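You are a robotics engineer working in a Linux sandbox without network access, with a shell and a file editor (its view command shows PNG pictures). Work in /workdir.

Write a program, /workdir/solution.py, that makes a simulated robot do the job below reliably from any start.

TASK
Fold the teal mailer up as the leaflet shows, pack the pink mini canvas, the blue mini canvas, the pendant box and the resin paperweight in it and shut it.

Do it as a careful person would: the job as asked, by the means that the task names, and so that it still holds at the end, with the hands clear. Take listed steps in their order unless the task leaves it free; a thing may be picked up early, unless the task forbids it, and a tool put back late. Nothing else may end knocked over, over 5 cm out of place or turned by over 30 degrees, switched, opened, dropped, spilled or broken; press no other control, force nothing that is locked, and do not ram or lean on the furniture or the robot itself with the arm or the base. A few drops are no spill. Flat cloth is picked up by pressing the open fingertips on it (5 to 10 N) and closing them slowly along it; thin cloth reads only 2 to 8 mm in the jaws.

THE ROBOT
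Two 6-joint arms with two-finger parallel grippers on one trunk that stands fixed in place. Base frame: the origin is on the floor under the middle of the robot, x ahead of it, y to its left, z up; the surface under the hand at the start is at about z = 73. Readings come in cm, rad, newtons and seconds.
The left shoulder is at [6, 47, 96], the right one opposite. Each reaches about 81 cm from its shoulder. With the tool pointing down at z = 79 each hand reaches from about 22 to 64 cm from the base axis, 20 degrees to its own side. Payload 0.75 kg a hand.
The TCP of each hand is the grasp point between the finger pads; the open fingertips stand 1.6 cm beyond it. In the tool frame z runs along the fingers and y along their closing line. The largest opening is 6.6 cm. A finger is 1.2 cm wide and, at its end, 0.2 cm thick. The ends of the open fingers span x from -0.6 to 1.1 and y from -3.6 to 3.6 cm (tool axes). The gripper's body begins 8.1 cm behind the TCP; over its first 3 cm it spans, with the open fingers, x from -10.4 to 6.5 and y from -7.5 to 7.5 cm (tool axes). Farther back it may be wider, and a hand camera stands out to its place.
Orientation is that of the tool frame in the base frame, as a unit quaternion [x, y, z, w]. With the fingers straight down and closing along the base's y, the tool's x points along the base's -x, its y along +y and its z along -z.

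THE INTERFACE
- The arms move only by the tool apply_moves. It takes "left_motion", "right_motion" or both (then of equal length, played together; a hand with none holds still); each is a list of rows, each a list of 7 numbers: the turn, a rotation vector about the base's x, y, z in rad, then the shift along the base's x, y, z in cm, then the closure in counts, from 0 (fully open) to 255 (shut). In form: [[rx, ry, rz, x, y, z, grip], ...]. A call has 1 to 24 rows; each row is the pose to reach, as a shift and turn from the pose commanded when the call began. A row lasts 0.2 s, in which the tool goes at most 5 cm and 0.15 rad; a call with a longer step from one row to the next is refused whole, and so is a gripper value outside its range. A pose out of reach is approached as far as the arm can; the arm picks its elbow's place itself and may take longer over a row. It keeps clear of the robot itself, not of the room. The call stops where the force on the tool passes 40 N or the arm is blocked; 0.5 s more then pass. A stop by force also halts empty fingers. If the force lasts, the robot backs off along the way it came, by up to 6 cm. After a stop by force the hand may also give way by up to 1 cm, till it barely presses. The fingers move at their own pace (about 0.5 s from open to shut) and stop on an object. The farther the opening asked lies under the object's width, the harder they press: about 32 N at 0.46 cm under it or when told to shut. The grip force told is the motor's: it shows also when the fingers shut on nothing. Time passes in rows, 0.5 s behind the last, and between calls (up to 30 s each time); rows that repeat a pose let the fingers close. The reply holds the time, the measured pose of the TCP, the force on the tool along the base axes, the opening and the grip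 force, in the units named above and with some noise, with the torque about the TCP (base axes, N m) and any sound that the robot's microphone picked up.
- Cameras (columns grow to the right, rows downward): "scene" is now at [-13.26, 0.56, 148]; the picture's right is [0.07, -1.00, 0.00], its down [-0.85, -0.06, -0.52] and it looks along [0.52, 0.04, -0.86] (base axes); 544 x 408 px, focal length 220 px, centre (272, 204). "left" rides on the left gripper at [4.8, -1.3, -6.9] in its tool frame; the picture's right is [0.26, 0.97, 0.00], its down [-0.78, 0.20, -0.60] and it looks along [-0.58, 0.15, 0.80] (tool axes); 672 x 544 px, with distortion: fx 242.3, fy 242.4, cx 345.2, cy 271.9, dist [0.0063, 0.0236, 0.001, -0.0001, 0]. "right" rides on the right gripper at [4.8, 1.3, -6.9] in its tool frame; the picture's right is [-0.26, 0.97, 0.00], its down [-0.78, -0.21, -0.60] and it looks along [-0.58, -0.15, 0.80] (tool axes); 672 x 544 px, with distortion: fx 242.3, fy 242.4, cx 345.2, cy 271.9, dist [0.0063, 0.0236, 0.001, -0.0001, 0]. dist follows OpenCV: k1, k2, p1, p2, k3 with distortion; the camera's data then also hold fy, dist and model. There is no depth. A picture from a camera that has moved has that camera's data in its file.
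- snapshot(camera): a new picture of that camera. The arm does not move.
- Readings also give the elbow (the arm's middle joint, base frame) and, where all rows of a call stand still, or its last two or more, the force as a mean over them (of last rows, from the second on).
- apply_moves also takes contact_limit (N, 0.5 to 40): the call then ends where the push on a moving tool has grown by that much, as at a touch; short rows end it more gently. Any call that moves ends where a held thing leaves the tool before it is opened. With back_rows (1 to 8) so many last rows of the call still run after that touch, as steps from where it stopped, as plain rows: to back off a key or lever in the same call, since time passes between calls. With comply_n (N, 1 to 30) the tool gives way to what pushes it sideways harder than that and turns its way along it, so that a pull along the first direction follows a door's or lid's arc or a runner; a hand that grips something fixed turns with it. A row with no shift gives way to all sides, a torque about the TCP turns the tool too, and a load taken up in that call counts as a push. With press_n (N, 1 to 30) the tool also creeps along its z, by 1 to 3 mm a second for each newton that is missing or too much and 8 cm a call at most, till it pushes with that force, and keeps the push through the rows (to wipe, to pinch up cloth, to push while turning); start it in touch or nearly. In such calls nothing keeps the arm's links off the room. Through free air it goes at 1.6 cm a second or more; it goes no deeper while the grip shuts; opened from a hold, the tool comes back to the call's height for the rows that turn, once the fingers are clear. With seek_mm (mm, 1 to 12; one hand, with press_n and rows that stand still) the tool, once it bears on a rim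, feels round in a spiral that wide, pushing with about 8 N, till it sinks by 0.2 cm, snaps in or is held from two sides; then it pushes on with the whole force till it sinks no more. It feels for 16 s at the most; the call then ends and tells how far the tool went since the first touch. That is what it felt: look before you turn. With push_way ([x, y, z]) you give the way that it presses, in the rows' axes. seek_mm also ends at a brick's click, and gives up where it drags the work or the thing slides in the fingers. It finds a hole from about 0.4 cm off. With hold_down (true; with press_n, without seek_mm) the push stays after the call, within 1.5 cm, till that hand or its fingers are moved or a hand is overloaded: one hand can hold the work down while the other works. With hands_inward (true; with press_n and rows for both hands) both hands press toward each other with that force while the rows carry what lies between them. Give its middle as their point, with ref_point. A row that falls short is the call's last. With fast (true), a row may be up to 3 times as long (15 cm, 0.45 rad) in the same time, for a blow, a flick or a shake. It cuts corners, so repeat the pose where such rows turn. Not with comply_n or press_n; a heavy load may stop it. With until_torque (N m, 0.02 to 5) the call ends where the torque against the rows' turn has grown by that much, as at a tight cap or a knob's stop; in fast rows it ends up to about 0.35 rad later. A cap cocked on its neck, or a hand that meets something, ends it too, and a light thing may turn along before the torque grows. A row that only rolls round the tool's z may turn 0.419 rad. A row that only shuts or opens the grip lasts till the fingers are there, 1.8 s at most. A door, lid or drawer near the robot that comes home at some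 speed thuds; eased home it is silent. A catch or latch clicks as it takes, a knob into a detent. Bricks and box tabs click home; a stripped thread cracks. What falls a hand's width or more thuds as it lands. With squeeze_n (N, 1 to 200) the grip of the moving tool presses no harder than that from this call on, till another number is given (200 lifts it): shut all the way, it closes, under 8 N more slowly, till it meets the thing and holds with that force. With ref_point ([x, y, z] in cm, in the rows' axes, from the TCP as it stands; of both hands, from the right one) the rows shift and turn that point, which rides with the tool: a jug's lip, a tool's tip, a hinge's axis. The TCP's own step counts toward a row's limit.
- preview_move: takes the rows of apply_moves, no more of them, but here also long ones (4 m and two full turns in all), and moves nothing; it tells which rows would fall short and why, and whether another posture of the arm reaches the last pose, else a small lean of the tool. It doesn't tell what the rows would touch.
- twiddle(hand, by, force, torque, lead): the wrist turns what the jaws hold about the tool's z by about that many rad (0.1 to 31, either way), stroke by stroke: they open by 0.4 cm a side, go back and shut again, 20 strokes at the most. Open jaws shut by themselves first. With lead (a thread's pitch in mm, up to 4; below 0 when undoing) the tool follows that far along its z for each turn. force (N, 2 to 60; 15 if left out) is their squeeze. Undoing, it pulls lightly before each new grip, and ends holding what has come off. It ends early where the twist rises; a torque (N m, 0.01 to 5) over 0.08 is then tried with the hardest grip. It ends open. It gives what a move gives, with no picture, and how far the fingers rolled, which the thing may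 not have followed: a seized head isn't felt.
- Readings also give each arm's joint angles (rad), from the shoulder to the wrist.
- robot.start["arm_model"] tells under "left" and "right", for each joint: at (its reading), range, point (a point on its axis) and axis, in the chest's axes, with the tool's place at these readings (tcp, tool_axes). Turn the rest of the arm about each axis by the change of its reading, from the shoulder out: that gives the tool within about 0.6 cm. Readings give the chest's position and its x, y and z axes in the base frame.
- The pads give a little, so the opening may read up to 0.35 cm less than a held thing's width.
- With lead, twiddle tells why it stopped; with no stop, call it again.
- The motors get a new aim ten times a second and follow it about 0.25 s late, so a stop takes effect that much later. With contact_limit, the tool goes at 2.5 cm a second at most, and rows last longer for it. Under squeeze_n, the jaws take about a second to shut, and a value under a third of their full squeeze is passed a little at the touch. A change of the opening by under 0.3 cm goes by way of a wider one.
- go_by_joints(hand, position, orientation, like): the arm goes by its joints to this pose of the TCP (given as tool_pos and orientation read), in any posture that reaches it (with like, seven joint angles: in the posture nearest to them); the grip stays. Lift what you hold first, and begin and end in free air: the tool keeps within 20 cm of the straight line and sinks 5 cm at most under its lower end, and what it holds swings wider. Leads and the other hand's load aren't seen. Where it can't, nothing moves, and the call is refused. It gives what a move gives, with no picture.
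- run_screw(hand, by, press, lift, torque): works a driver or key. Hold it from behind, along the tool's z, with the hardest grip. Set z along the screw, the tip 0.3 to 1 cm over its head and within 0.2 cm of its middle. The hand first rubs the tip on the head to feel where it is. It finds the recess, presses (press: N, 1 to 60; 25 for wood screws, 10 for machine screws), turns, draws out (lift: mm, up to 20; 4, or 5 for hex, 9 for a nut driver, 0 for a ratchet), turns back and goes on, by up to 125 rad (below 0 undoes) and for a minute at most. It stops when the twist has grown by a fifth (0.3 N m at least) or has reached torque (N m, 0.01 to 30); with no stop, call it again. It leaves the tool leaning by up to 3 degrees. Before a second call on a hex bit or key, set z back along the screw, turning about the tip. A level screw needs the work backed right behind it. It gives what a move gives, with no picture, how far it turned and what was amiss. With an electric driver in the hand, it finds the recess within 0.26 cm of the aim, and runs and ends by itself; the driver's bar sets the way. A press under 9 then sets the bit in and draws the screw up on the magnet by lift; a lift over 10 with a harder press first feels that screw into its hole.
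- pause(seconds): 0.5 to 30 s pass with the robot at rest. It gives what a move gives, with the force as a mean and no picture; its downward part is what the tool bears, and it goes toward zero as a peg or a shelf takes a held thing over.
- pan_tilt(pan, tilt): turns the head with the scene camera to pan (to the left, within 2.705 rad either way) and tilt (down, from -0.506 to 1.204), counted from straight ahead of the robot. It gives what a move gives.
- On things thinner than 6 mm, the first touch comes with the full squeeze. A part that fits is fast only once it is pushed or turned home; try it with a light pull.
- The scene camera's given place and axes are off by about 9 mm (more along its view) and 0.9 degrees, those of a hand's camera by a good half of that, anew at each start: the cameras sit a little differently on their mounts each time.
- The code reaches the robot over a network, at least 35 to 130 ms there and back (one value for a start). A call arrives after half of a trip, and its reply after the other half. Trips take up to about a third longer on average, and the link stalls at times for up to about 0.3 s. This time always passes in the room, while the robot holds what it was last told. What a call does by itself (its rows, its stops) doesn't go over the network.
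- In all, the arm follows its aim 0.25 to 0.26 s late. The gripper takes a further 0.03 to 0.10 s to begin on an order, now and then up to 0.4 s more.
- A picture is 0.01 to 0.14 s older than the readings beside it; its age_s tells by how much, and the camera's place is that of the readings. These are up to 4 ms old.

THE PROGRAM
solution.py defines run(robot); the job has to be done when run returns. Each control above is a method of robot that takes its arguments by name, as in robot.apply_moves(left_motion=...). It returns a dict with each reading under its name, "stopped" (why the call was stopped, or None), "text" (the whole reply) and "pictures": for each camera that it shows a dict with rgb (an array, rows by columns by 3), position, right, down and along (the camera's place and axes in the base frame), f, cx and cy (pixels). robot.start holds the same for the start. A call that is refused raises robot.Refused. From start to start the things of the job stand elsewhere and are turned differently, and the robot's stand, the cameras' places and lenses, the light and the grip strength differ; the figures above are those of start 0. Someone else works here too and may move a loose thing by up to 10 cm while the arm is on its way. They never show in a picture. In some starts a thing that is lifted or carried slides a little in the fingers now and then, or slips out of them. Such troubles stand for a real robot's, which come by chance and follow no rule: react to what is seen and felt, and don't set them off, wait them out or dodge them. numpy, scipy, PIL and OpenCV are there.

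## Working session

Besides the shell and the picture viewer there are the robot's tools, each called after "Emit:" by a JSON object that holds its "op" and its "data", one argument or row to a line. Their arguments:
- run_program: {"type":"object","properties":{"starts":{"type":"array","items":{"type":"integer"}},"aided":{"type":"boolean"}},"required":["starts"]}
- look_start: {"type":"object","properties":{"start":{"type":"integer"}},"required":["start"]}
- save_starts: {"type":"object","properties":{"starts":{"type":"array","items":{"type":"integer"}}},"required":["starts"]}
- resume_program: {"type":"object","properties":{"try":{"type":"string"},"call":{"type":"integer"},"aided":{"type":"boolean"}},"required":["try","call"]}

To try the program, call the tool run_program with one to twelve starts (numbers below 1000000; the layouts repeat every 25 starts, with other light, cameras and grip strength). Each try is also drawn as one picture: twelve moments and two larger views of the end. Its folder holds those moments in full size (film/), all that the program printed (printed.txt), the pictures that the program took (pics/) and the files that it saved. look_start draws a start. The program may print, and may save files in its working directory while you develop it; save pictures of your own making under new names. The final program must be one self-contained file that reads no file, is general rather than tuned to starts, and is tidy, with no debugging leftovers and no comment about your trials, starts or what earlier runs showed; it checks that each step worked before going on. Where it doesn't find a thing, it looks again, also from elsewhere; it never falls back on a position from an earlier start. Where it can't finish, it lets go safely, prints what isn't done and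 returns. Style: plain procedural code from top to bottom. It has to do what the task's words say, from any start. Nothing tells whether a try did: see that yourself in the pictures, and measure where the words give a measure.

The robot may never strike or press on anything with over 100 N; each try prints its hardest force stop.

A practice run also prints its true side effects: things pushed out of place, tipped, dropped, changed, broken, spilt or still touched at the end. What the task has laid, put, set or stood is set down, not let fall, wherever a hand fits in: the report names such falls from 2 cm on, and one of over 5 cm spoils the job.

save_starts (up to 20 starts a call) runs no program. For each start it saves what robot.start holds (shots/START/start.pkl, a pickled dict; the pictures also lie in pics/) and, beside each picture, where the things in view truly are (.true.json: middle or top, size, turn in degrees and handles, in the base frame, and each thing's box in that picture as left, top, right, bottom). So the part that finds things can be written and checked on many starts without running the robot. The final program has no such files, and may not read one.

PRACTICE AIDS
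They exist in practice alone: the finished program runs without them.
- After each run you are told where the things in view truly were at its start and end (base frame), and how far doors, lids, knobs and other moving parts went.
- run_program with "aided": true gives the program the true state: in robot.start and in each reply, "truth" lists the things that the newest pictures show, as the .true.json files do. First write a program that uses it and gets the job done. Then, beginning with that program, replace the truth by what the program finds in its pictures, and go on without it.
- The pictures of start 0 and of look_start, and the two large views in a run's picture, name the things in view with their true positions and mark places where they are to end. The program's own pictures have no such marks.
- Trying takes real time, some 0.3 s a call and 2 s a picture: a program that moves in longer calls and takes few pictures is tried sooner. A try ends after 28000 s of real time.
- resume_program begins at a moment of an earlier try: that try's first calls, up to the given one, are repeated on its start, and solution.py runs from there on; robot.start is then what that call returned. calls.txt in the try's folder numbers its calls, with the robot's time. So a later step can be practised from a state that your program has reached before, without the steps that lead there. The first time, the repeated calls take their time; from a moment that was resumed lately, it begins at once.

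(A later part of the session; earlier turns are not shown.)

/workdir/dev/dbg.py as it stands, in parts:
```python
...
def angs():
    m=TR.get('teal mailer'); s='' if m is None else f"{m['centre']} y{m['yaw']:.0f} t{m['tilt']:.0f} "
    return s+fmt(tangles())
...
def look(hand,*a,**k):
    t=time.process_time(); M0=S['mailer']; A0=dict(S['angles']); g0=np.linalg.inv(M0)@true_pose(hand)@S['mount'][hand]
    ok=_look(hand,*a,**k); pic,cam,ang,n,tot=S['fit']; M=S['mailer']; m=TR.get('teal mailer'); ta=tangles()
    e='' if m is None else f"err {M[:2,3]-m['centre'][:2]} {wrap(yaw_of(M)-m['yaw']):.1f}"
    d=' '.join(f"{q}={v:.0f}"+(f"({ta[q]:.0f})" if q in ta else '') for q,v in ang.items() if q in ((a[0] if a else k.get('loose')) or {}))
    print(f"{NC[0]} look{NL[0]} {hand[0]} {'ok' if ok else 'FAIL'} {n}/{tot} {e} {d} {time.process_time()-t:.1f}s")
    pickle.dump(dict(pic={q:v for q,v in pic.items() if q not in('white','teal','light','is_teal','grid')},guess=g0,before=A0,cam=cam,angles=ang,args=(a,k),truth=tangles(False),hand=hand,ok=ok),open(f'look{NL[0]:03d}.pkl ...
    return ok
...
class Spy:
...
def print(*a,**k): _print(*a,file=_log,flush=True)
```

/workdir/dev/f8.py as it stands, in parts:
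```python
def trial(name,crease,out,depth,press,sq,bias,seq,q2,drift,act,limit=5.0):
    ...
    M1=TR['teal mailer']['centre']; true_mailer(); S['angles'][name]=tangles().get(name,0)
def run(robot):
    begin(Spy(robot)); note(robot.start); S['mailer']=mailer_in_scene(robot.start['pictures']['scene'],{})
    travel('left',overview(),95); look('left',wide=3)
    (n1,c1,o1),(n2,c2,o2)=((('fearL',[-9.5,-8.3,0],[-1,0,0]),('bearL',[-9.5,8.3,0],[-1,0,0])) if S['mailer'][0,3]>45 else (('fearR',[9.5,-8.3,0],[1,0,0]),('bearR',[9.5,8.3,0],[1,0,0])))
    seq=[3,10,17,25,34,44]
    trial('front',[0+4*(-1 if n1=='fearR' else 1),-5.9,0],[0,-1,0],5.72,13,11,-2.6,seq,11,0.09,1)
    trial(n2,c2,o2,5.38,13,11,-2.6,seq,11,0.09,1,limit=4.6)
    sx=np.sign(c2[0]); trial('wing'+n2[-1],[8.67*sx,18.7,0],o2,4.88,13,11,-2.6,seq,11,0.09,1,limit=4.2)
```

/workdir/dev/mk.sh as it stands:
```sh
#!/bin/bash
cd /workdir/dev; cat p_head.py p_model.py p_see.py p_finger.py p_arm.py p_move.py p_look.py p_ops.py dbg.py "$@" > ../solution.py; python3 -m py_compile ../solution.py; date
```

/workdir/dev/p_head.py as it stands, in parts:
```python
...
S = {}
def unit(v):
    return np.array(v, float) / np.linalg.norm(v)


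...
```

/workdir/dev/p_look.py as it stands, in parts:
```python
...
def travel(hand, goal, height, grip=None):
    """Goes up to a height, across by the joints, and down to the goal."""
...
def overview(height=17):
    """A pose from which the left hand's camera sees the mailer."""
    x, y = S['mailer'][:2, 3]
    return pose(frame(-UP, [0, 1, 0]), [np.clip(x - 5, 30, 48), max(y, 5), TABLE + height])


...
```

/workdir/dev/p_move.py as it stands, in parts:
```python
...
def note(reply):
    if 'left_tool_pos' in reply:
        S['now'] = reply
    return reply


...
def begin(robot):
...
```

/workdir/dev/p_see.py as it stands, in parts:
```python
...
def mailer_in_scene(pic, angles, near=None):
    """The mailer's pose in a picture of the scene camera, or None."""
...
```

```bash
cd /workdir/dev; cat p_arm.py p_see.py; cat last.sh; ls ../runs; nproc
```

```text
# ---------------------------------------------------------------- the arm's geometry
JOINTS = [0, 1, 3, 4, 5, 6]


def arm_chain(model, chest):
    """Joint readings, points, axes and limits, and the tool's pose at these readings, in the base frame."""
    u, _, vt = np.linalg.svd(np.array(model['tool_axes'], float).T)
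    axes = np.array(model['axis'], float)[JOINTS]
    return {'at': np.array(model['at'])[JOINTS], 'points': np.array(model['point'])[JOINTS] + chest,
            'axes': axes / np.linalg.norm(axes, axis=1)[:, None], 'range': np.array(model['range'])[JOINTS],
            'tool': pose(u @ vt, np.array(model['tcp']) + chest)}


def forward(chain, q):
    """The tool's pose at the joint angles q, and the joints' axes and points."""
    T, axes, points = np.eye(4), [], []
    for axis, point, angle in zip(chain['axes'], chain['points'], q - chain['at']):
        axes.append(T[:3, :3] @ axis)
        points.append(T[:3, :3] @ point + T[:3, 3])
        turn = cv2.Rodrigues(axis * angle)[0]
        T = T @ pose(turn, point - turn @ point)
    return T @ chain['tool'], np.array(axes), np.array(points)


def jacobian(T, axes, points):
    return np.r_[axes.T, np.cross(axes, T[:3, 3] - points).T]


def gap(goal, T):
    """The turn and the shift that take T to the goal."""
    return np.r_[Rot.from_matrix(goal[:3, :3] @ T[:3, :3].T).as_rotvec(), goal[:3, 3] - T[:3, 3]]


def inverse(chain, goal, q):
    """Joint angles near q for a pose, and by how many cm they miss it."""
    weight = np.array([20, 20, 20, 1, 1, 1.0])
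    for _ in range(40):
        T, axes, points = forward(chain, q)
        e, J = gap(goal, T) * weight, jacobian(T, axes, points) * weight[:, None]
        if np.linalg.norm(e) < 2e-3:
            break
        dq = np.linalg.solve(J.T @ J + 0.3 * np.eye(6), J.T @ e)
        q = np.clip(q + dq / max(1, np.abs(dq).max() / 0.3), chain['range'][:, 0], chain['range'][:, 1])
    return q, np.linalg.norm(e)


# ---------------------------------------------------------------- finding the mailer
def silhouette_miss(pic, cam, angles):
    """How many of a grid of pixels gainsay this shape of the mailer."""
    if 'grid' not in channels(pic):
        h, w = pic['teal'].shape
        step = 2 if w < 600 else 6
        v, u = np.mgrid[2:h:step, 2:w:step].reshape(2, -1)
        pale = (pic['light'] > 0.4) & ~pic['is_teal']
        pic['grid'] = rays_of(pic, np.eye(4), np.c_[u, v].astype(float)), pic['is_teal'][v, u], pale[v, u]
    rays, teal, pale = pic['grid']
    hit = cast(fold(angles), cam[:3, 3], rays @ cam[:3, :3].T) >= 0
    return int(np.sum(hit & pale) + np.sum(~hit & teal))


def search_mailer(pic, angles, xs, ys, yaws):
    """The poses on a grid at which the mailer covers most teal in a picture of the scene camera, best first."""
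    cam, shape = camera_of(channels(pic)), fold(angles)
    score = cv2.GaussianBlur(pic['is_teal'] - 1.0 * ((pic['light'] > 0.4) & ~pic['is_teal']), (0, 0), 1.2).astype(np.float32)
    row, col = np.mgrid[8:900:32, 12:960:32].reshape(2, -1)
    k = CHART[row, col]
    flat = np.c_[col / 20 - 24, row / 20 - 14, 0 * row][k >= 0]
    points = np.einsum('ijk,ik->ij', shape[0][k[k >= 0]], flat) + shape[1][k[k >= 0]]
    places = np.array([(x, y, TABLE) for x in xs for y in ys])
    found = []
    for yaw in yaws:
        total = sample(score, project(pic, cam, places[:, None] + points @ turn_about(UP, yaw).T)).mean(1)
        found.append((total.max(), flat_pose(*places[total.argmax(), :2], yaw)))
    return [T for _, T in sorted(found, key=lambda f: -f[0])]


def level(T):
    return flat_pose(T[0, 3], T[1, 3], yaw_of(T))


def mailer_in_scene(pic, angles, near=None):
    """The mailer's pose in a picture of the scene camera, or None."""
    if near is None:
        grid = np.arange(20, 64, 1.5), np.arange(-14, 60, 1.5), np.arange(-180, 180, 6)
    else:
        span = np.arange(-15, 15.1, 1.25)
        grid = near[0, 3] + span, near[1, 3] + span, yaw_of(near) + np.arange(-60, 61, 6)
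    fits = []
    for T in search_mailer(pic, angles, *grid)[:4]:
        cam, _, matched, total = fit_view(pic, np.linalg.inv(T) @ camera_of(pic), angles, {}, [0.004, 0.004, 0.1, 2, 2, 0.6], (6, 4, 3, 3))
        fits.append((matched, total, level(camera_of(pic) @ np.linalg.inv(cam))))
    matched, total, T = max(fits, key=lambda f: f[0])
    return T if matched > 0.3 * total and matched > 40 else None


def fit_hand_view(pic, cam, angles, loose, wide):
    """Fits the mailer to a hand camera's picture, and tries other angles for the loose creases."""
    slack = [0.02 * wide, 0.02 * wide, 0.05 * wide, 1.2 * wide, 1.2 * wide, 0.5 * wide]
    reaches = (40, 28, 18, 12, 8, 5, 3, 3) if wide > 1 else (20, 12, 8, 5, 3, 3)
    best = fit_view(pic, cam, angles, {n: min(d, 8) for n, d in loose.items()}, slack, reaches)
    tried = dict(best[1])
    for name, doubt in loose.items():
        if doubt > 8:
            options = [a for a in angles.get(name, 0.0) + np.arange(-doubt, doubt + 1, 6.0) if a > -6] + [tried[name]]
            tried[name] = min(options, key=lambda a: silhouette_miss(pic, best[0], {**tried, name: a}))
    if tried != best[1]:
        other = fit_view(pic, best[0], tried, {n: min(d, 8) for n, d in loose.items()}, slack, reaches[-5:])
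        best = min(best, other, key=lambda f: silhouette_miss(pic, f[0], f[1]))
    return best
#!/bin/bash
# last.sh [grep -v pattern] : logs of the newest run
cd /workdir; date; n=$(ls -d runs/* | tail -1 | sed 's/_.*//'); for d in ${n}_*; do echo "== $d"; grep -v -E "${1:-^$}" $d/log.txt | cut -c1-${2:-230}; done
003_start16
004_start11
005_start11
005_start6
006_start11
007_start11
008_start11
009_start13
009_start14
009_start15
010_start3
011_start3
012_start3
013_start3
014_start3
015_start14
015_start2
015_start20
015_start3
016_start12
016_start3
017_start20
017_start3
018_start11
018_start12
019_start20
020_start12
020_start14
020_start3
021_start12
021_start14
021_start3
022_start12
022_start14
023_start12
023_start14
023_start3
024_start12
024_start14
025_start12
025_start14
026_start12
026_start14
2
```

View /workdir/start0/pics/000_scene.png

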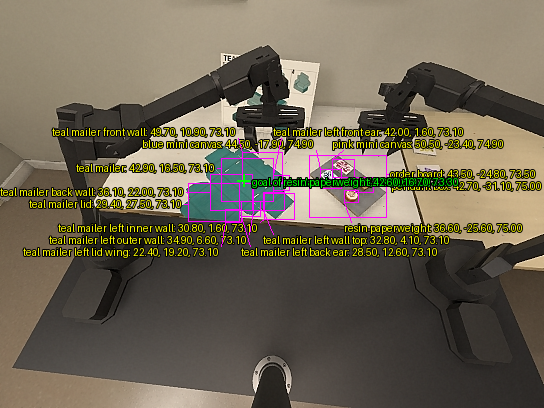

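```bash
cd /workdir; cat runs/026_start12/log.txt | cut -c1-170; ls dev/*.png | head -30; ls runs/026_start12; ls shots | head -30
```

```text
2 look0 l ok 285/350 err [-0.15  0.  ] -0.0  0.1s
4 look1 l ok 115/189 err [-0.19 -0.25] -0.0  0.1s
## front p13 q11>11 drift0.09 act1
   pr roll-2.1 w6.60 g0.2 a0.1 Fout-8 Fe-13 Fz18 Q0.77 A-0.39,0.41,0.17 M[ 0.2 -0.1]
   sq roll-2.0 w6.14 g9.2 a0.3 Fout-2 Fe-4 Fz14 Q0.68 A-0.11,0.59,0.18 M[ 0.4 -0.3]
   3 roll3.2 w6.11 g9.2 a6.0 Fout5 Fe7 Fz18 Q1.03 A-0.14,0.67,0.20 M[ 0.4 -0.3]
   10 roll10.8 w4.95 g0.0 a0.0 Fout-4 Fe-11 Fz15 Q0.29 A-0.17,0.71,0.25 M[ 0.4 -0.3]
14 look2 l ok 162/249 err [0.01 0.24] 0.4  0.1s
## bearL p13 q11>11 drift0.09 act1
   pr roll-2.8 w6.60 g0.1 a0.2 Fout1 Fe-0 Fz16 Q-0.42 A-0.82,-0.08,0.14 M[0. 0.]
   sq roll-2.8 w6.17 g9.7 a0.2 Fout3 Fe-1 Fz16 Q0.01 A-0.56,-0.06,0.12 M[-0.3  0. ]
   3 roll2.9 w6.14 g9.5 a6.9 Fout16 Fe-2 Fz21 Q0.78 A-0.82,-0.00,0.09 M[0.1 0. ]
   10 roll10.4 w6.07 g9.2 a15.3 Fout15 Fe-2 Fz17 Q0.64 A-1.26,0.05,0.08 M[0.5 0. ]
   17 roll17.5 w5.91 g9.0 a23.2 Fout16 Fe-2 Fz17 Q0.58 A-1.73,0.10,0.07 M[1.2 0.1]
   25 roll26.0 w5.54 g6.4 a31.1 Fout11 Fe-1 Fz16 Q-0.28 A-2.14,0.08,0.09 M[1.9 0.1]
   34 roll34.9 w5.08 g9.4 a38.0 Fout19 Fe-3 Fz17 Q0.31 A-2.83,0.14,0.14 M[3. 0.]
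   44 roll46.0 w5.08 g9.4 a49.1 Fout27 Fe-5 Fz21 Q0.16 A-3.49,0.11,0.13 M[3.6 0. ]
31 look3 l ok 57/88 err [0.22 0.23] 0.4  0.1s
## wingL p13 q11>11 drift0.09 act1
   pr roll-3.3 w6.60 g1.0 a0.5 Fout0 Fe0 Fz18 Q-0.52 A-1.58,-0.06,0.30 M[0. 0.]
   sq roll-3.3 w6.24 g8.6 a0.4 Fout1 Fe-0 Fz17 Q-0.51 A-1.31,-0.08,0.26 M[-0.2  0. ]
   3 roll2.5 w6.20 g9.6 a7.9 Fout16 Fe-0 Fz20 Q0.72 A-1.60,-0.06,0.23 M[0. 0.]
   10 roll10.3 w6.14 g9.6 a18.1 Fout20 Fe-1 Fz18 Q0.66 A-1.83,-0.07,0.20 M[0.1 0. ]
   17 roll18.2 w6.01 g9.5 a28.4 Fout22 Fe-1 Fz21 Q0.09 A-2.06,-0.08,0.20 M[0.1 0. ]
   25 roll27.7 w5.87 g9.3 a40.8 Fout31 Fe-1 Fz20 Q0.08 A-2.19,-0.25,0.17 M[0.1 0. ]
   34 roll34.4 w4.32 g0.0 a17.3 Fout10 Fe0 Fz5 Q-0.02 A-3.46,-0.25,0.26 M[-0.3 -1. ]
   44 roll44.4 w4.03 g0.0 a17.3 Fout24 Fe-0 Fz17 Q0.26 A-4.36,-0.28,0.16 M[-0.3 -1.2]
dev/all.png
dev/m.png
dev/m0.png
calls.txt
film
film.png
log.txt
look000.pkl
look001.pkl
look002.pkl
look003.pkl
pics
printed.txt
solution.py
0
1
10
11
12
13
14
15
16
17
18
19
2
20
21
22
23
24
3
4
5
6
7
8
9
```

```bash
cd /workdir/dev; python3 - <<'E'
s=open('f8.py').read()
s=s[:s.index("def run(robot):")]+'''def run(robot):
    begin(Spy(robot)); note(robot.start); S['mailer']=mailer_in_scene(robot.start['pictures']['scene'],{})
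    travel('left',overview(),95); look('left',wide=3)
    M=S['mailer']; seq=[3,10,17,25,34,42]
    def dot(p,o):
        P=(M@[*p,1])[:2]-[6,47]; return round(float(unit(P)@(M[:3,:3]@o)[:2]),2),round(float(np.linalg.norm(P)))
    print('dot',dot([0,-8,0],[0,-1,0]))
    trial('front',[0,-5.9,0],[0,-1,0],4.9,13,11,-2.6,seq,11,0.09,1,limit=4.2)
    print(angs())
    sx=min((1,-1),key=lambda s:abs(dot([19*s,0,0],[s,0,0])[1]-42)); print('dot',dot([19*sx,0,0],[sx,0,0]))
    trial('inner'+'LR'[sx>0],[16.32*sx,0,0],[sx,0,0],5.43,13,11,-2.6,seq,11,0.09,1,limit=4.6)
    print(angs())
'''
open('f9.py','w').write(s)
E
./mk.sh f9.py
```

```text
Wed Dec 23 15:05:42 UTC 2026
```

Emit:
{"op": "run_program", "data": {
  "starts": [9,12,13,14,21,23],
  "aided": true
}}

```text
start 9: the program ran to its end; ended at 55 s after 33 calls; force stops 0; side effects: none; picture: runs/027_start9/film.png
truly, at the start (base frame, cm): teal mailer middle [46.4, 37.0, 73.1], turned 45.0 degrees; pink mini canvas middle [38.6, -11.9, 74.9], turned -43.0 degrees; teal mailer inside top [46.1, 37.2, 73.3], turned 45.0 degrees; blue mini canvas middle [44.6, -17.5, 74.9], turned -50.0 degrees; pendant box middle [46.5, -4.3, 75.0], turned -53.0 degrees; resin paperweight middle [52.5, -10.0, 75.0], turned -47.0 degrees; order board middle [45.7, -10.7, 73.5], turned -47.0 degrees; teal mailer left outer wall middle [37.4, 27.9, 73.1], turned to -0.0 degrees (shut 90.0, open 0.0); teal mailer front wall middle [52.6, 30.8, 73.1], turned to 0.0 degrees (shut 90.0, open 0.0); teal mailer left front ear middle [44.0, 22.3, 73.1], turned to -0.0 degrees (shut 90.0, open 0.0); teal mailer left wall top middle [35.2, 25.6, 73.1], turned to 0.0 degrees (shut 90.0, open 0.0); teal mailer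 back wall middle [40.2, 43.2, 73.1], turned to -0.0 degrees (shut 90.0, open 0.0); teal mailer left back ear middle [31.7, 34.5, 73.1], turned to 0.0 degrees (shut 90.0, open 0.0); teal mailer left inner wall middle [32.9, 23.4, 73.1], turned to 0.0 degrees (shut 90.0, open 0.0); teal mailer right outer wall middle [55.4, 46.0, 73.1], turned to -0.0 degrees (shut 90.0, open 0.0); teal mailer right front ear middle [61.1, 39.4, 73.1], turned to -0.0 degrees (shut 90.0, open 0.0)
truly, at the end (base frame, cm): teal mailer middle [47.9, 40.3, 73.2], turned 48.0 degrees; pink mini canvas middle [38.6, -11.9, 74.9], turned -43.0 degrees; teal mailer inside top [47.6, 40.6, 73.3], turned 48.0 degrees; blue mini canvas middle [44.6, -17.5, 74.9], turned -50.0 degrees; pendant box middle [46.5, -4.3, 75.0], turned -53.0 degrees; resin paperweight middle [52.5, -10.0, 75.0], turned -47.0 degrees; teal mailer left inner wall middle [35.3, 26.1, 74.0], turned to 17.3 degrees (shut 90.0, open 0.0); teal mailer left wall top middle [37.3, 28.4, 73.2], turned to -0.1 degrees (shut 90.0, open 0.0); teal mailer left outer wall middle [39.4, 30.8, 73.2], turned to -0.0 degrees (shut 90.0, open 0.0); teal mailer left front ear middle [46.4, 25.5, 73.4], turned to 0.0 degrees (shut 90.0, open 0.0); teal mailer left back ear middle [33.4, 37.0, 73.2], turned to 0.2 degrees (shut 90.0, open 0.0); teal mailer left lid wing middle [27.6, 43.9, 73.2], turned to 0.1 degrees (shut 90.0, open 0.0); teal mailer front wall middle [54.5, 34.5, 73.4], turned to 5.5 degrees (shut 90.0, open 0.0); teal mailer back wall middle [41.3, 46.2, 73.2], turned to -0.0 degrees (shut 90.0, open 0.0); order board middle [45.7, -10.7, 73.5], turned -47.0 degrees; teal mailer lid middle [34.9, 51.9, 73.2], turned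 to 0.0 degrees (shut 90.0, open 0.0)
truly, parts that move: teal mailer left outer wall turns from 90 (shut) to 0 (open) degrees: -0 at the start, -0.1 to 0.2 on the way, -0 at the end; teal mailer front wall turns from 90 (shut) to 0 (open) degrees: 0 at the start, 0 to 17.8 on the way, 5.5 at the end; teal mailer left front ear turns from 90 (shut) to 0 (open) degrees: -0 at the start, -0 to -0 on the way, 0 at the end; teal mailer left wall top turns from 90 (shut) to 0 (open) degrees: 0 at the start, -0.8 to 1.6 on the way, -0.1 at the end; teal mailer back wall turns from 90 (shut) to 0 (open) degrees: -0 at the start, -0 to -0 on the way, -0 at the end; teal mailer left back ear turns from 90 (shut) to 0 (open) degrees: 0 at the start, 0 to 0.2 on the way, 0.2 at the end; teal mailer left inner wall turns from 90 (shut) to 0 (open) degrees: 0 at the start, 0 to 45.1 on the way, 17.3 at the end; teal mailer right outer wall turns from 90 (shut) to 0 (open) degrees: -0 at the start, -0 to 0.8 on the way, 0.7 at the end

start 12: the program ran to its end; ended at 49 s after 29 calls; force stops 0; side effects: none; picture: runs/027_start12/film.png
truly, at the start (base frame, cm): teal mailer middle [50.0, 30.6, 73.1], turned 2.0 degrees; pink mini canvas middle [47.3, -5.0, 74.9], turned -96.0 degrees; teal mailer inside top [50.0, 31.0, 73.3], turned 2.0 degrees; blue mini canvas middle [46.3, -13.1, 74.9], turned -103.0 degrees; pendant box middle [58.1, -6.9, 75.0], turned -106.0 degrees; resin paperweight middle [57.2, -15.0, 75.0], turned -100.0 degrees; teal mailer left outer wall middle [37.2, 30.3, 73.1], turned to -0.0 degrees (shut 90.0, open 0.0); teal mailer left wall top middle [34.0, 30.2, 73.1], turned to 0.0 degrees (shut 90.0, open 0.0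); teal mailer left front ear middle [38.1, 21.6, 73.1], turned to -0.0 degrees (shut 90.0, open 0.0); teal mailer left inner wall middle [30.8, 30.1, 73.1], turned to 0.0 degrees (shut 90.0, open 0.0); teal mailer left back ear middle [37.6, 39.0, 73.1], turned to 0.0 degrees (shut 90.0, open 0.0); teal mailer front wall middle [50.2, 21.9, 73.1], turned to 0.0 degrees (shut 90.0, open 0.0); teal mailer back wall middle [49.7, 39.4, 73.1], turned to -0.0 degrees (shut 90.0, open 0.0); teal mailer left lid wing middle [38.7, 47.9, 73.1], turned to 0.0 degrees (shut 90.0, open 0.0); teal mailer lid middle [49.5, 48.1, 73.1], turned to -0.0 degrees (shut 90.0, open 0.0); teal mailer right outer wall middle [62.7, 31.0, 73.1], turned to -0.0 degrees (shut 90.0, open 0.0)
truly, at the end (base frame, cm): teal mailer middle [53.3, 31.0, 73.2], turned 1.0 degrees; pink mini canvas middle [47.3, -5.0, 74.9], turned -96.0 degrees; teal mailer inside top [53.2, 31.4, 73.3], turned 1.0 degrees; blue mini canvas middle [46.3, -13.1, 74.9], turned -103.0 degrees; pendant box middle [58.1, -6.9, 75.0], turned -106.0 degrees; resin paperweight middle [57.2, -15.0, 75.0], turned -100.0 degrees; teal mailer left inner wall middle [34.2, 30.5, 74.0], turned to 16.5 degrees (shut 90.0, open 0.0); teal mailer left wall top middle [37.3, 30.6, 73.2], turned to 0.9 degrees (shut 90.0, open 0.0); teal mailer left outer wall middle [40.5, 30.7, 73.2], turned to -0.0 degrees (shut 90.0, open 0.0); teal mailer left front ear middle [41.4, 22.0, 73.2], turned to 0.0 degrees (shut 90.0, open 0.0); teal mailer left back ear middle [40.9, 39.4, 73.2], turned to 0.0 degrees (shut 90.0, open 0.0); teal mailer left lid wing middle [42.0, 48.3, 73.2], turned to 0.0 degrees (shut 90.0, open 0.0); teal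 mailer front wall middle [53.5, 22.2, 73.2], turned to 0.3 degrees (shut 90.0, open 0.0); teal mailer back wall middle [53.0, 39.8, 73.2], turned to -0.0 degrees (shut 90.0, open 0.0); teal mailer lid middle [52.8, 48.4, 73.2], turned to 0.0 degrees (shut 90.0, open 0.0); teal mailer right outer wall middle [66.0, 31.3, 73.2], turned to 0.0 degrees (shut 90.0, open 0.0)
truly, parts that move: teal mailer left outer wall turns from 90 (shut) to 0 (open) degrees: -0 at the start, -0.2 to 0.3 on the way, -0 at the end; teal mailer left wall top turns from 90 (shut) to 0 (open) degrees: 0 at the start, 0 to 13.1 on the way, 0.9 at the end; teal mailer left front ear turns from 90 (shut) to 0 (open) degrees: -0 at the start, -0 to -0 on the way, 0 at the end; teal mailer left inner wall turns from 90 (shut) to 0 (open) degrees: 0 at the start, 0 to 43.9 on the way, 16.5 at the end; teal mailer left back ear turns from 90 (shut) to 0 (open) degrees: 0 at the start, 0 to 0 on the way, 0 at the end; teal mailer front wall turns from 90 (shut) to 0 (open) degrees: 0 at the start, 0 to 7.3 on the way, 0.3 at the end; teal mailer back wall turns from 90 (shut) to 0 (open) degrees: -0 at the start, -0 to -0 on the way, -0 at the end; teal mailer left lid wing turns from 90 (shut) to 0 (open) degrees: 0 at the start, 0 to 0 on the way, 0 at the end

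start 13: the program ran to its end; ended at 51 s after 30 calls; force stops 0; side effects: mailer right roll is still touched; picture: runs/027_start13/film.png
truly, at the start (base frame, cm): teal mailer middle [39.2, 25.2, 73.1], turned -83.0 degrees; pink mini canvas middle [58.2, -30.1, 74.9], turned 59.0 degrees; teal mailer inside top [39.6, 25.2, 73.3], turned -83.0 degrees; blue mini canvas middle [62.5, -23.1, 74.9], turned 52.0 degrees; pendant box middle [49.2, -23.7, 75.0], turned 49.0 degrees; resin paperweight middle [53.6, -16.7, 75.0], turned 55.0 degrees; teal mailer right front ear middle [32.0, 12.2, 73.1], turned to -0.0 degrees (shut 90.0, open 0.0); teal mailer right wall top middle [41.0, 9.3, 73.1], turned to 0.0 degrees (shut 90.0, open 0.0); teal mailer right outer wall middle [40.7, 12.5, 73.1], turned to -0.0 degrees (shut 90.0, open 0.0); teal mailer right inner wall middle [41.4, 6.1, 73.1], turned to 0.0 degrees (shut 90.0, open 0.0); teal mailer front wall middle [30.5, 24.2, 73.1], turned to 0.0 degrees (shut 90.0, open 0.0); order board middle [55.6, -23.3, 73.5], turned 55.0 degrees; teal mailer right back ear middle [49.2, 14.1, 73.1], turned to 0.0 degrees (shut 90.0, open 0.0); teal mailer back wall middle [48.0, 26.2, 73.1], turned to -0.0 degrees (shut 90.0, open 0.0); teal mailer right lid wing middle [57.9, 16.4, 73.1], turned to 0.0 degrees (shut 90.0, open 0.0); teal mailer left front ear middle [29.2, 36.2, 73.1], turned to -0.0 degrees (shut 90.0, open 0.0)
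truly, at the end (base frame, cm): teal mailer middle [38.3, 28.9, 73.2], turned -84.0 degrees; pink mini canvas middle [58.2, -30.1, 74.9], turned 59.0 degrees; teal mailer inside top [38.7, 28.9, 73.3], turned -84.0 degrees; blue mini canvas middle [62.5, -23.1, 74.9], turned 52.0 degrees; pendant box middle [49.2, -23.7, 75.0], turned 49.0 degrees; resin paperweight middle [53.6, -16.7, 75.0], turned 55.0 degrees; teal mailer right inner wall middle [40.4, 9.9, 73.7], turned to 11.5 degrees (shut 90.0, open 0.0); teal mailer right wall top middle [40.0, 13.0, 73.1], turned to 0.0 degrees (shut 90.0, open 0.0); teal mailer right outer wall middle [39.7, 16.2, 73.2], turned to -0.0 degrees (shut 90.0, open 0.0); teal mailer right back ear middle [48.2, 17.8, 73.2], turned to 0.1 degrees (shut 90.0, open 0.0); teal mailer right front ear middle [31.0, 15.9, 73.2], turned to 0.0 degrees (shut 90.0, open 0.0); teal mailer right lid wing middle [56.9, 20.0, 73.2], turned to 0.1 degrees (shut 90.0, open 0.0); teal mailer back wall middle [47.1, 29.8, 73.2], turned to -0.0 degrees (shut 90.0, open 0.0); teal mailer front wall middle [29.6, 27.9, 73.2], turned to 0.3 degrees (shut 90.0, open 0.0); teal mailer lid middle [55.7, 30.7, 73.2], turned to 0.0 degrees (shut 90.0, open 0.0); teal mailer left outer wall middle [37.0, 41.6, 73.2], turned to 0.0 degrees (shut 90.0, open 0.0)
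truly, parts that move: teal mailer right front ear turns from 90 (shut) to 0 (open) degrees: -0 at the start, -0 to -0 on the way, 0 at the end; teal mailer right wall top turns from 90 (shut) to 0 (open) degrees: 0 at the start, -0.5 to 3.4 on the way, 0 at the end; teal mailer right outer wall turns from 90 (shut) to 0 (open) degrees: -0 at the start, -0.1 to 0.2 on the way, -0 at the end; teal mailer right inner wall turns from 90 (shut) to 0 (open) degrees: 0 at the start, 0 to 33.2 on the way, 11.5 at the end; teal mailer front wall turns from 90 (shut) to 0 (open) degrees: 0 at the start, 0 to 6 on the way, 0.3 at the end; teal mailer right back ear turns from 90 (shut) to 0 (open) degrees: 0 at the start, 0 to 0.1 on the way, 0.1 at the end; teal mailer back wall turns from 90 (shut) to 0 (open) degrees: -0 at the start, -0 to -0 on the way, -0 at the end; teal mailer right lid wing turns from 90 (shut) to 0 (open) degrees: 0 at the start, 0 to 0.1 on the way, 0.1 at the end

start 14: the program ran to its end; ended at 48 s after 28 calls; force stops 0; side effects: mailer right roll is still touched; picture: runs/027_start14/film.png
truly, at the start (base frame, cm): teal mailer middle [38.6, 31.0, 73.1], turned -27.0 degrees; pink mini canvas middle [28.1, -7.0, 74.9], turned -15.0 degrees; teal mailer inside top [38.8, 31.3, 73.3], turned -27.0 degrees; blue mini canvas middle [36.0, -9.1, 74.9], turned -22.0 degrees; pendant box middle [31.6, 3.4, 75.0], turned -25.0 degrees; resin paperweight middle [39.5, 1.3, 75.0], turned -19.0 degrees; order board middle [33.8, -2.6, 73.5], turned -19.0 degrees; teal mailer left outer wall middle [27.3, 36.8, 73.1], turned to -0.0 degrees (shut 90.0, open 0.0); teal mailer back wall middle [42.6, 38.8, 73.1], turned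 to -0.0 degrees (shut 90.0, open 0.0); teal mailer front wall middle [34.6, 23.2, 73.1], turned to 0.0 degrees (shut 90.0, open 0.0); teal mailer left wall top middle [24.4, 38.3, 73.1], turned to -0.0 degrees (shut 90.0, open 0.0); teal mailer left back ear middle [31.8, 44.2, 73.1], turned to 0.0 degrees (shut 90.0, open 0.0); teal mailer left front ear middle [23.9, 28.8, 73.1], turned to -0.0 degrees (shut 90.0, open 0.0); teal mailer left inner wall middle [21.6, 39.7, 73.1], turned to 0.0 degrees (shut 90.0, open 0.0); teal mailer right outer wall middle [50.0, 25.2, 73.1], turned to -0.0 degrees (shut 90.0, open 0.0); teal mailer lid middle [46.6, 46.5, 73.1], turned to -0.0 degrees (shut 90.0, open 0.0)
truly, at the end (base frame, cm): teal mailer middle [37.1, 33.9, 73.2], turned -24.0 degrees; pink mini canvas middle [28.1, -7.0, 74.9], turned -15.0 degrees; teal mailer inside top [37.3, 34.2, 73.3], turned -24.0 degrees; blue mini canvas middle [36.0, -9.1, 74.9], turned -22.0 degrees; pendant box middle [31.6, 3.4, 75.0], turned -25.0 degrees; resin paperweight middle [39.5, 1.3, 75.0], turned -19.0 degrees; teal mailer right inner wall middle [54.5, 26.0, 73.9], turned to 14.3 degrees (shut 90.0, open 0.0); teal mailer right wall top middle [51.7, 27.2, 73.1], turned to 0.0 degrees (shut 90.0, open 0.0); teal mailer right outer wall middle [48.7, 28.6, 73.2], turned to -0.0 degrees (shut 90.0, open 0.0); teal mailer right front ear middle [44.6, 21.0, 73.2], turned to 0.2 degrees (shut 90.0, open 0.0); teal mailer right back ear middle [51.8, 36.7, 73.2], turned to 0.0 degrees (shut 90.0, open 0.0); teal mailer right lid wing middle [54.3, 45.4, 73.2], turned to 0.0 degrees (shut 90.0, open 0.0); teal mailer front wall middle [33.5, 25.9, 73.2], turned to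 0.3 degrees (shut 90.0, open 0.0); teal mailer back wall middle [40.8, 41.9, 73.2], turned to -0.0 degrees (shut 90.0, open 0.0); mailer leaflet middle [78.1, 28.9, 86.3], turned -91.0 degrees; teal mailer lid middle [44.4, 49.8, 73.2], turned to 0.0 degrees (shut 90.0, open 0.0)
truly, parts that move: teal mailer left outer wall turns from 90 (shut) to 0 (open) degrees: -0 at the start, -0 to 0.3 on the way, 0.1 at the end; teal mailer back wall turns from 90 (shut) to 0 (open) degrees: -0 at the start, -0 to -0 on the way, -0 at the end; teal mailer front wall turns from 90 (shut) to 0 (open) degrees: 0 at the start, 0 to 6.8 on the way, 0.3 at the end; teal mailer left wall top turns from 90 (shut) to 0 (open) degrees: -0 at the start, -0 to -0 on the way, -0 at the end; teal mailer left back ear turns from 90 (shut) to 0 (open) degrees: 0 at the start, 0 to 0 on the way, 0 at the end; teal mailer left front ear turns from 90 (shut) to 0 (open) degrees: -0 at the start, -0 to -0 on the way, 0 at the end; teal mailer left inner wall turns from 90 (shut) to 0 (open) degrees: 0 at the start, 0 to 0 on the way, -0 at the end; teal mailer right outer wall turns from 90 (shut) to 0 (open) degrees: -0 at the start, -0.1 to 0.1 on the way, -0 at the end

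start 21: the program ran to its end; ended at 50 s after 27 calls; force stops 2, the hardest at 40 N; side effects: none; picture: runs/027_start21/film.png
truly, at the start (base frame, cm): teal mailer middle [37.3, 27.9, 73.1], turned -140.0 degrees; pink mini canvas middle [31.6, -11.1, 74.9], turned -97.0 degrees; teal mailer inside top [37.5, 27.6, 73.3], turned -140.0 degrees; blue mini canvas middle [30.6, -19.2, 74.9], turned -104.0 degrees; pendant box middle [42.4, -13.2, 75.0], turned -107.0 degrees; resin paperweight middle [41.4, -21.3, 75.0], turned -101.0 degrees; order board middle [36.8, -16.2, 73.5], turned -101.0 degrees; teal mailer right back ear middle [33.6, 13.5, 73.1], turned to 0.0 degrees (shut 90.0, open 0.0); teal mailer right outer wall middle [27.5, 19.7, 73.1], turned to -0.0 degrees (shut 90.0, open 0.0); teal mailer right wall top middle [25.1, 17.6, 73.1], turned to 0.0 degrees (shut 90.0, open 0.0); teal mailer right lid wing middle [40.3, 7.5, 73.1], turned to 0.0 degrees (shut 90.0, open 0.0); teal mailer right inner wall middle [22.6, 15.6, 73.1], turned to 0.0 degrees (shut 90.0, open 0.0); teal mailer back wall middle [43.0, 21.2, 73.1], turned to -0.0 degrees (shut 90.0, open 0.0); teal mailer lid middle [48.5, 14.6, 73.1], turned to -0.0 degrees (shut 90.0, open 0.0); teal mailer right front ear middle [22.4, 26.8, 73.1], turned to -0.0 degrees (shut 90.0, open 0.0); teal mailer front wall middle [31.6, 34.6, 73.1], turned to 0.0 degrees (shut 90.0, open 0.0)
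truly, at the end (base frame, cm): teal mailer middle [35.7, 22.7, 73.2], turned -143.0 degrees; pink mini canvas middle [31.6, -11.1, 74.9], turned -97.0 degrees; teal mailer inside top [35.9, 22.4, 73.3], turned -143.0 degrees; blue mini canvas middle [30.6, -19.2, 74.9], turned -104.0 degrees; pendant box middle [42.4, -13.2, 75.0], turned -107.0 degrees; resin paperweight middle [41.4, -21.3, 75.0], turned -101.0 degrees; teal mailer left inner wall middle [51.0, 34.0, 74.0], turned to 17.1 degrees (shut 90.0, open 0.0); teal mailer left wall top middle [48.5, 32.2, 73.2], turned to 0.7 degrees (shut 90.0, open 0.0); teal mailer left outer wall middle [45.9, 30.3, 73.2], turned to -0.0 degrees (shut 90.0, open 0.0); teal mailer left back ear middle [50.6, 22.9, 73.2], turned to 0.1 degrees (shut 90.0, open 0.0); teal mailer left front ear middle [40.2, 36.9, 73.2], turned to 0.3 degrees (shut 90.0, open 0.0); teal mailer left lid wing middle [54.9, 15.0, 73.2], turned to 0.1 degrees (shut 90.0, open 0.0); teal mailer back wall middle [40.9, 15.6, 73.2], turned to 0.0 degrees (shut 90.0, open 0.0); teal mailer front wall middle [30.5, 29.7, 73.2], turned to 0.1 degrees (shut 90.0, open 0.0); mailer leaflet middle [70.7, 26.2, 86.3], turned -83.0 degrees; teal mailer lid middle [46.1, 8.7, 73.2], turned to -0.0 degrees (shut 90.0, open 0.0)
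truly, parts that move: teal mailer right back ear turns from 90 (shut) to 0 (open) degrees: 0 at the start, 0 to 0 on the way, 0 at the end; teal mailer right outer wall turns from 90 (shut) to 0 (open) degrees: -0 at the start, -0 to 0.3 on the way, 0.1 at the end; teal mailer right wall top turns from 90 (shut) to 0 (open) degrees: 0 at the start, 0 to 0 on the way, -0 at the end; teal mailer right lid wing turns from 90 (shut) to 0 (open) degrees: 0 at the start, 0 to 0 on the way, 0 at the end; teal mailer right inner wall turns from 90 (shut) to 0 (open) degrees: 0 at the start, 0 to 0 on the way, -0 at the end; teal mailer back wall turns from 90 (shut) to 0 (open) degrees: -0 at the start, -0.1 to -0 on the way, 0 at the end; teal mailer lid turns from 90 (shut) to 0 (open) degrees: -0 at the start, -0 to -0 on the way, -0 at the end; teal mailer right front ear turns from 90 (shut) to 0 (open) degrees: -0 at the start, -0 to 0.3 on the way, 0.3 at the end

start 23: the program ran to its end; ended at 43 s after 27 calls; force stops 2, the hardest at 40 N; side effects: none; picture: runs/027_start23/film.png
truly, at the start (base frame, cm): teal mailer middle [41.3, 35.7, 73.1], turned -69.0 degrees; pink mini canvas middle [44.0, -10.1, 74.9], turned -62.0 degrees; teal mailer inside top [41.7, 35.9, 73.3], turned -69.0 degrees; blue mini canvas middle [47.9, -17.4, 74.9], turned -69.0 degrees; pendant box middle [54.0, -5.6, 75.0], turned -72.0 degrees; resin paperweight middle [57.9, -12.8, 75.0], turned -66.0 degrees; teal mailer right outer wall middle [45.8, 23.8, 73.1], turned to -0.0 degrees (shut 90.0, open 0.0); teal mailer back wall middle [49.5, 38.8, 73.1], turned to -0.0 degrees (shut 90.0, open 0.0); teal mailer right back ear middle [53.7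, 27.4, 73.1], turned to 0.0 degrees (shut 90.0, open 0.0); teal mailer right wall top middle [46.9, 20.7, 73.1], turned to 0.0 degrees (shut 90.0, open 0.0); teal mailer front wall middle [33.1, 32.6, 73.1], turned to 0.0 degrees (shut 90.0, open 0.0); teal mailer right front ear middle [37.4, 21.3, 73.1], turned to -0.0 degrees (shut 90.0, open 0.0); teal mailer right inner wall middle [48.0, 17.8, 73.1], turned to 0.0 degrees (shut 90.0, open 0.0); teal mailer lid middle [57.6, 41.8, 73.1], turned to -0.0 degrees (shut 90.0, open 0.0); teal mailer right lid wing middle [61.5, 31.7, 73.1], turned to 0.0 degrees (shut 90.0, open 0.0); teal mailer left outer wall middle [36.8, 47.6, 73.1], turned to -0.0 degrees (shut 90.0, open 0.0)
truly, at the end (base frame, cm): teal mailer middle [43.4, 37.8, 73.2], turned -68.0 degrees; pink mini canvas middle [44.0, -10.1, 74.9], turned -62.0 degrees; teal mailer inside top [43.8, 38.0, 73.3], turned -68.0 degrees; blue mini canvas middle [47.9, -17.4, 74.9], turned -69.0 degrees; pendant box middle [54.0, -5.6, 75.0], turned -72.0 degrees; resin paperweight middle [57.9, -12.8, 75.0], turned -66.0 degrees; teal mailer right inner wall middle [50.5, 20.0, 73.2], turned to -0.2 degrees (shut 90.0, open 0.0); teal mailer right wall top middle [49.3, 23.0, 73.2], turned to 0.4 degrees (shut 90.0, open 0.0); teal mailer right outer wall middle [48.1, 26.0, 73.2], turned to -0.0 degrees (shut 90.0, open 0.0); teal mailer right back ear middle [55.9, 29.8, 73.2], turned to 0.1 degrees (shut 90.0, open 0.0); teal mailer right front ear middle [39.8, 23.3, 73.2], turned to 0.4 degrees (shut 90.0, open 0.0); teal mailer right lid wing middle [63.7, 34.3, 73.2], turned to 0.0 degrees (shut 90.0, open 0.0); teal mailer back wall middle [51.6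, 41.1, 73.2], turned to -0.0 degrees (shut 90.0, open 0.0); teal mailer front wall middle [35.2, 34.5, 73.2], turned to 0.1 degrees (shut 90.0, open 0.0); teal mailer lid middle [59.6, 44.3, 73.2], turned to 0.0 degrees (shut 90.0, open 0.0); teal mailer tuck flap middle [67.3, 47.4, 73.2], turned to 0.0 degrees (shut 90.0, open 0.0)
truly, parts that move: teal mailer right outer wall turns from 90 (shut) to 0 (open) degrees: -0 at the start, -0.2 to -0 on the way, -0 at the end; teal mailer back wall turns from 90 (shut) to 0 (open) degrees: -0 at the start, -0.1 to -0 on the way, -0 at the end; teal mailer right back ear turns from 90 (shut) to 0 (open) degrees: 0 at the start, 0 to 0.1 on the way, 0.1 at the end; teal mailer right wall top turns from 90 (shut) to 0 (open) degrees: 0 at the start, 0 to 4.2 on the way, 0.4 at the end; teal mailer front wall turns from 90 (shut) to 0 (open) degrees: 0 at the start, 0 to 0.1 on the way, 0.1 at the end; teal mailer right front ear turns from 90 (shut) to 0 (open) degrees: -0 at the start, -0 to 0.4 on the way, 0.4 at the end; teal mailer right inner wall turns from 90 (shut) to 0 (open) degrees: 0 at the start, -0.2 to 9.9 on the way, -0.2 at the end; teal mailer lid turns from 90 (shut) to 0 (open) degrees: -0 at the start, -0 to -0 on the way, 0 at the end
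```

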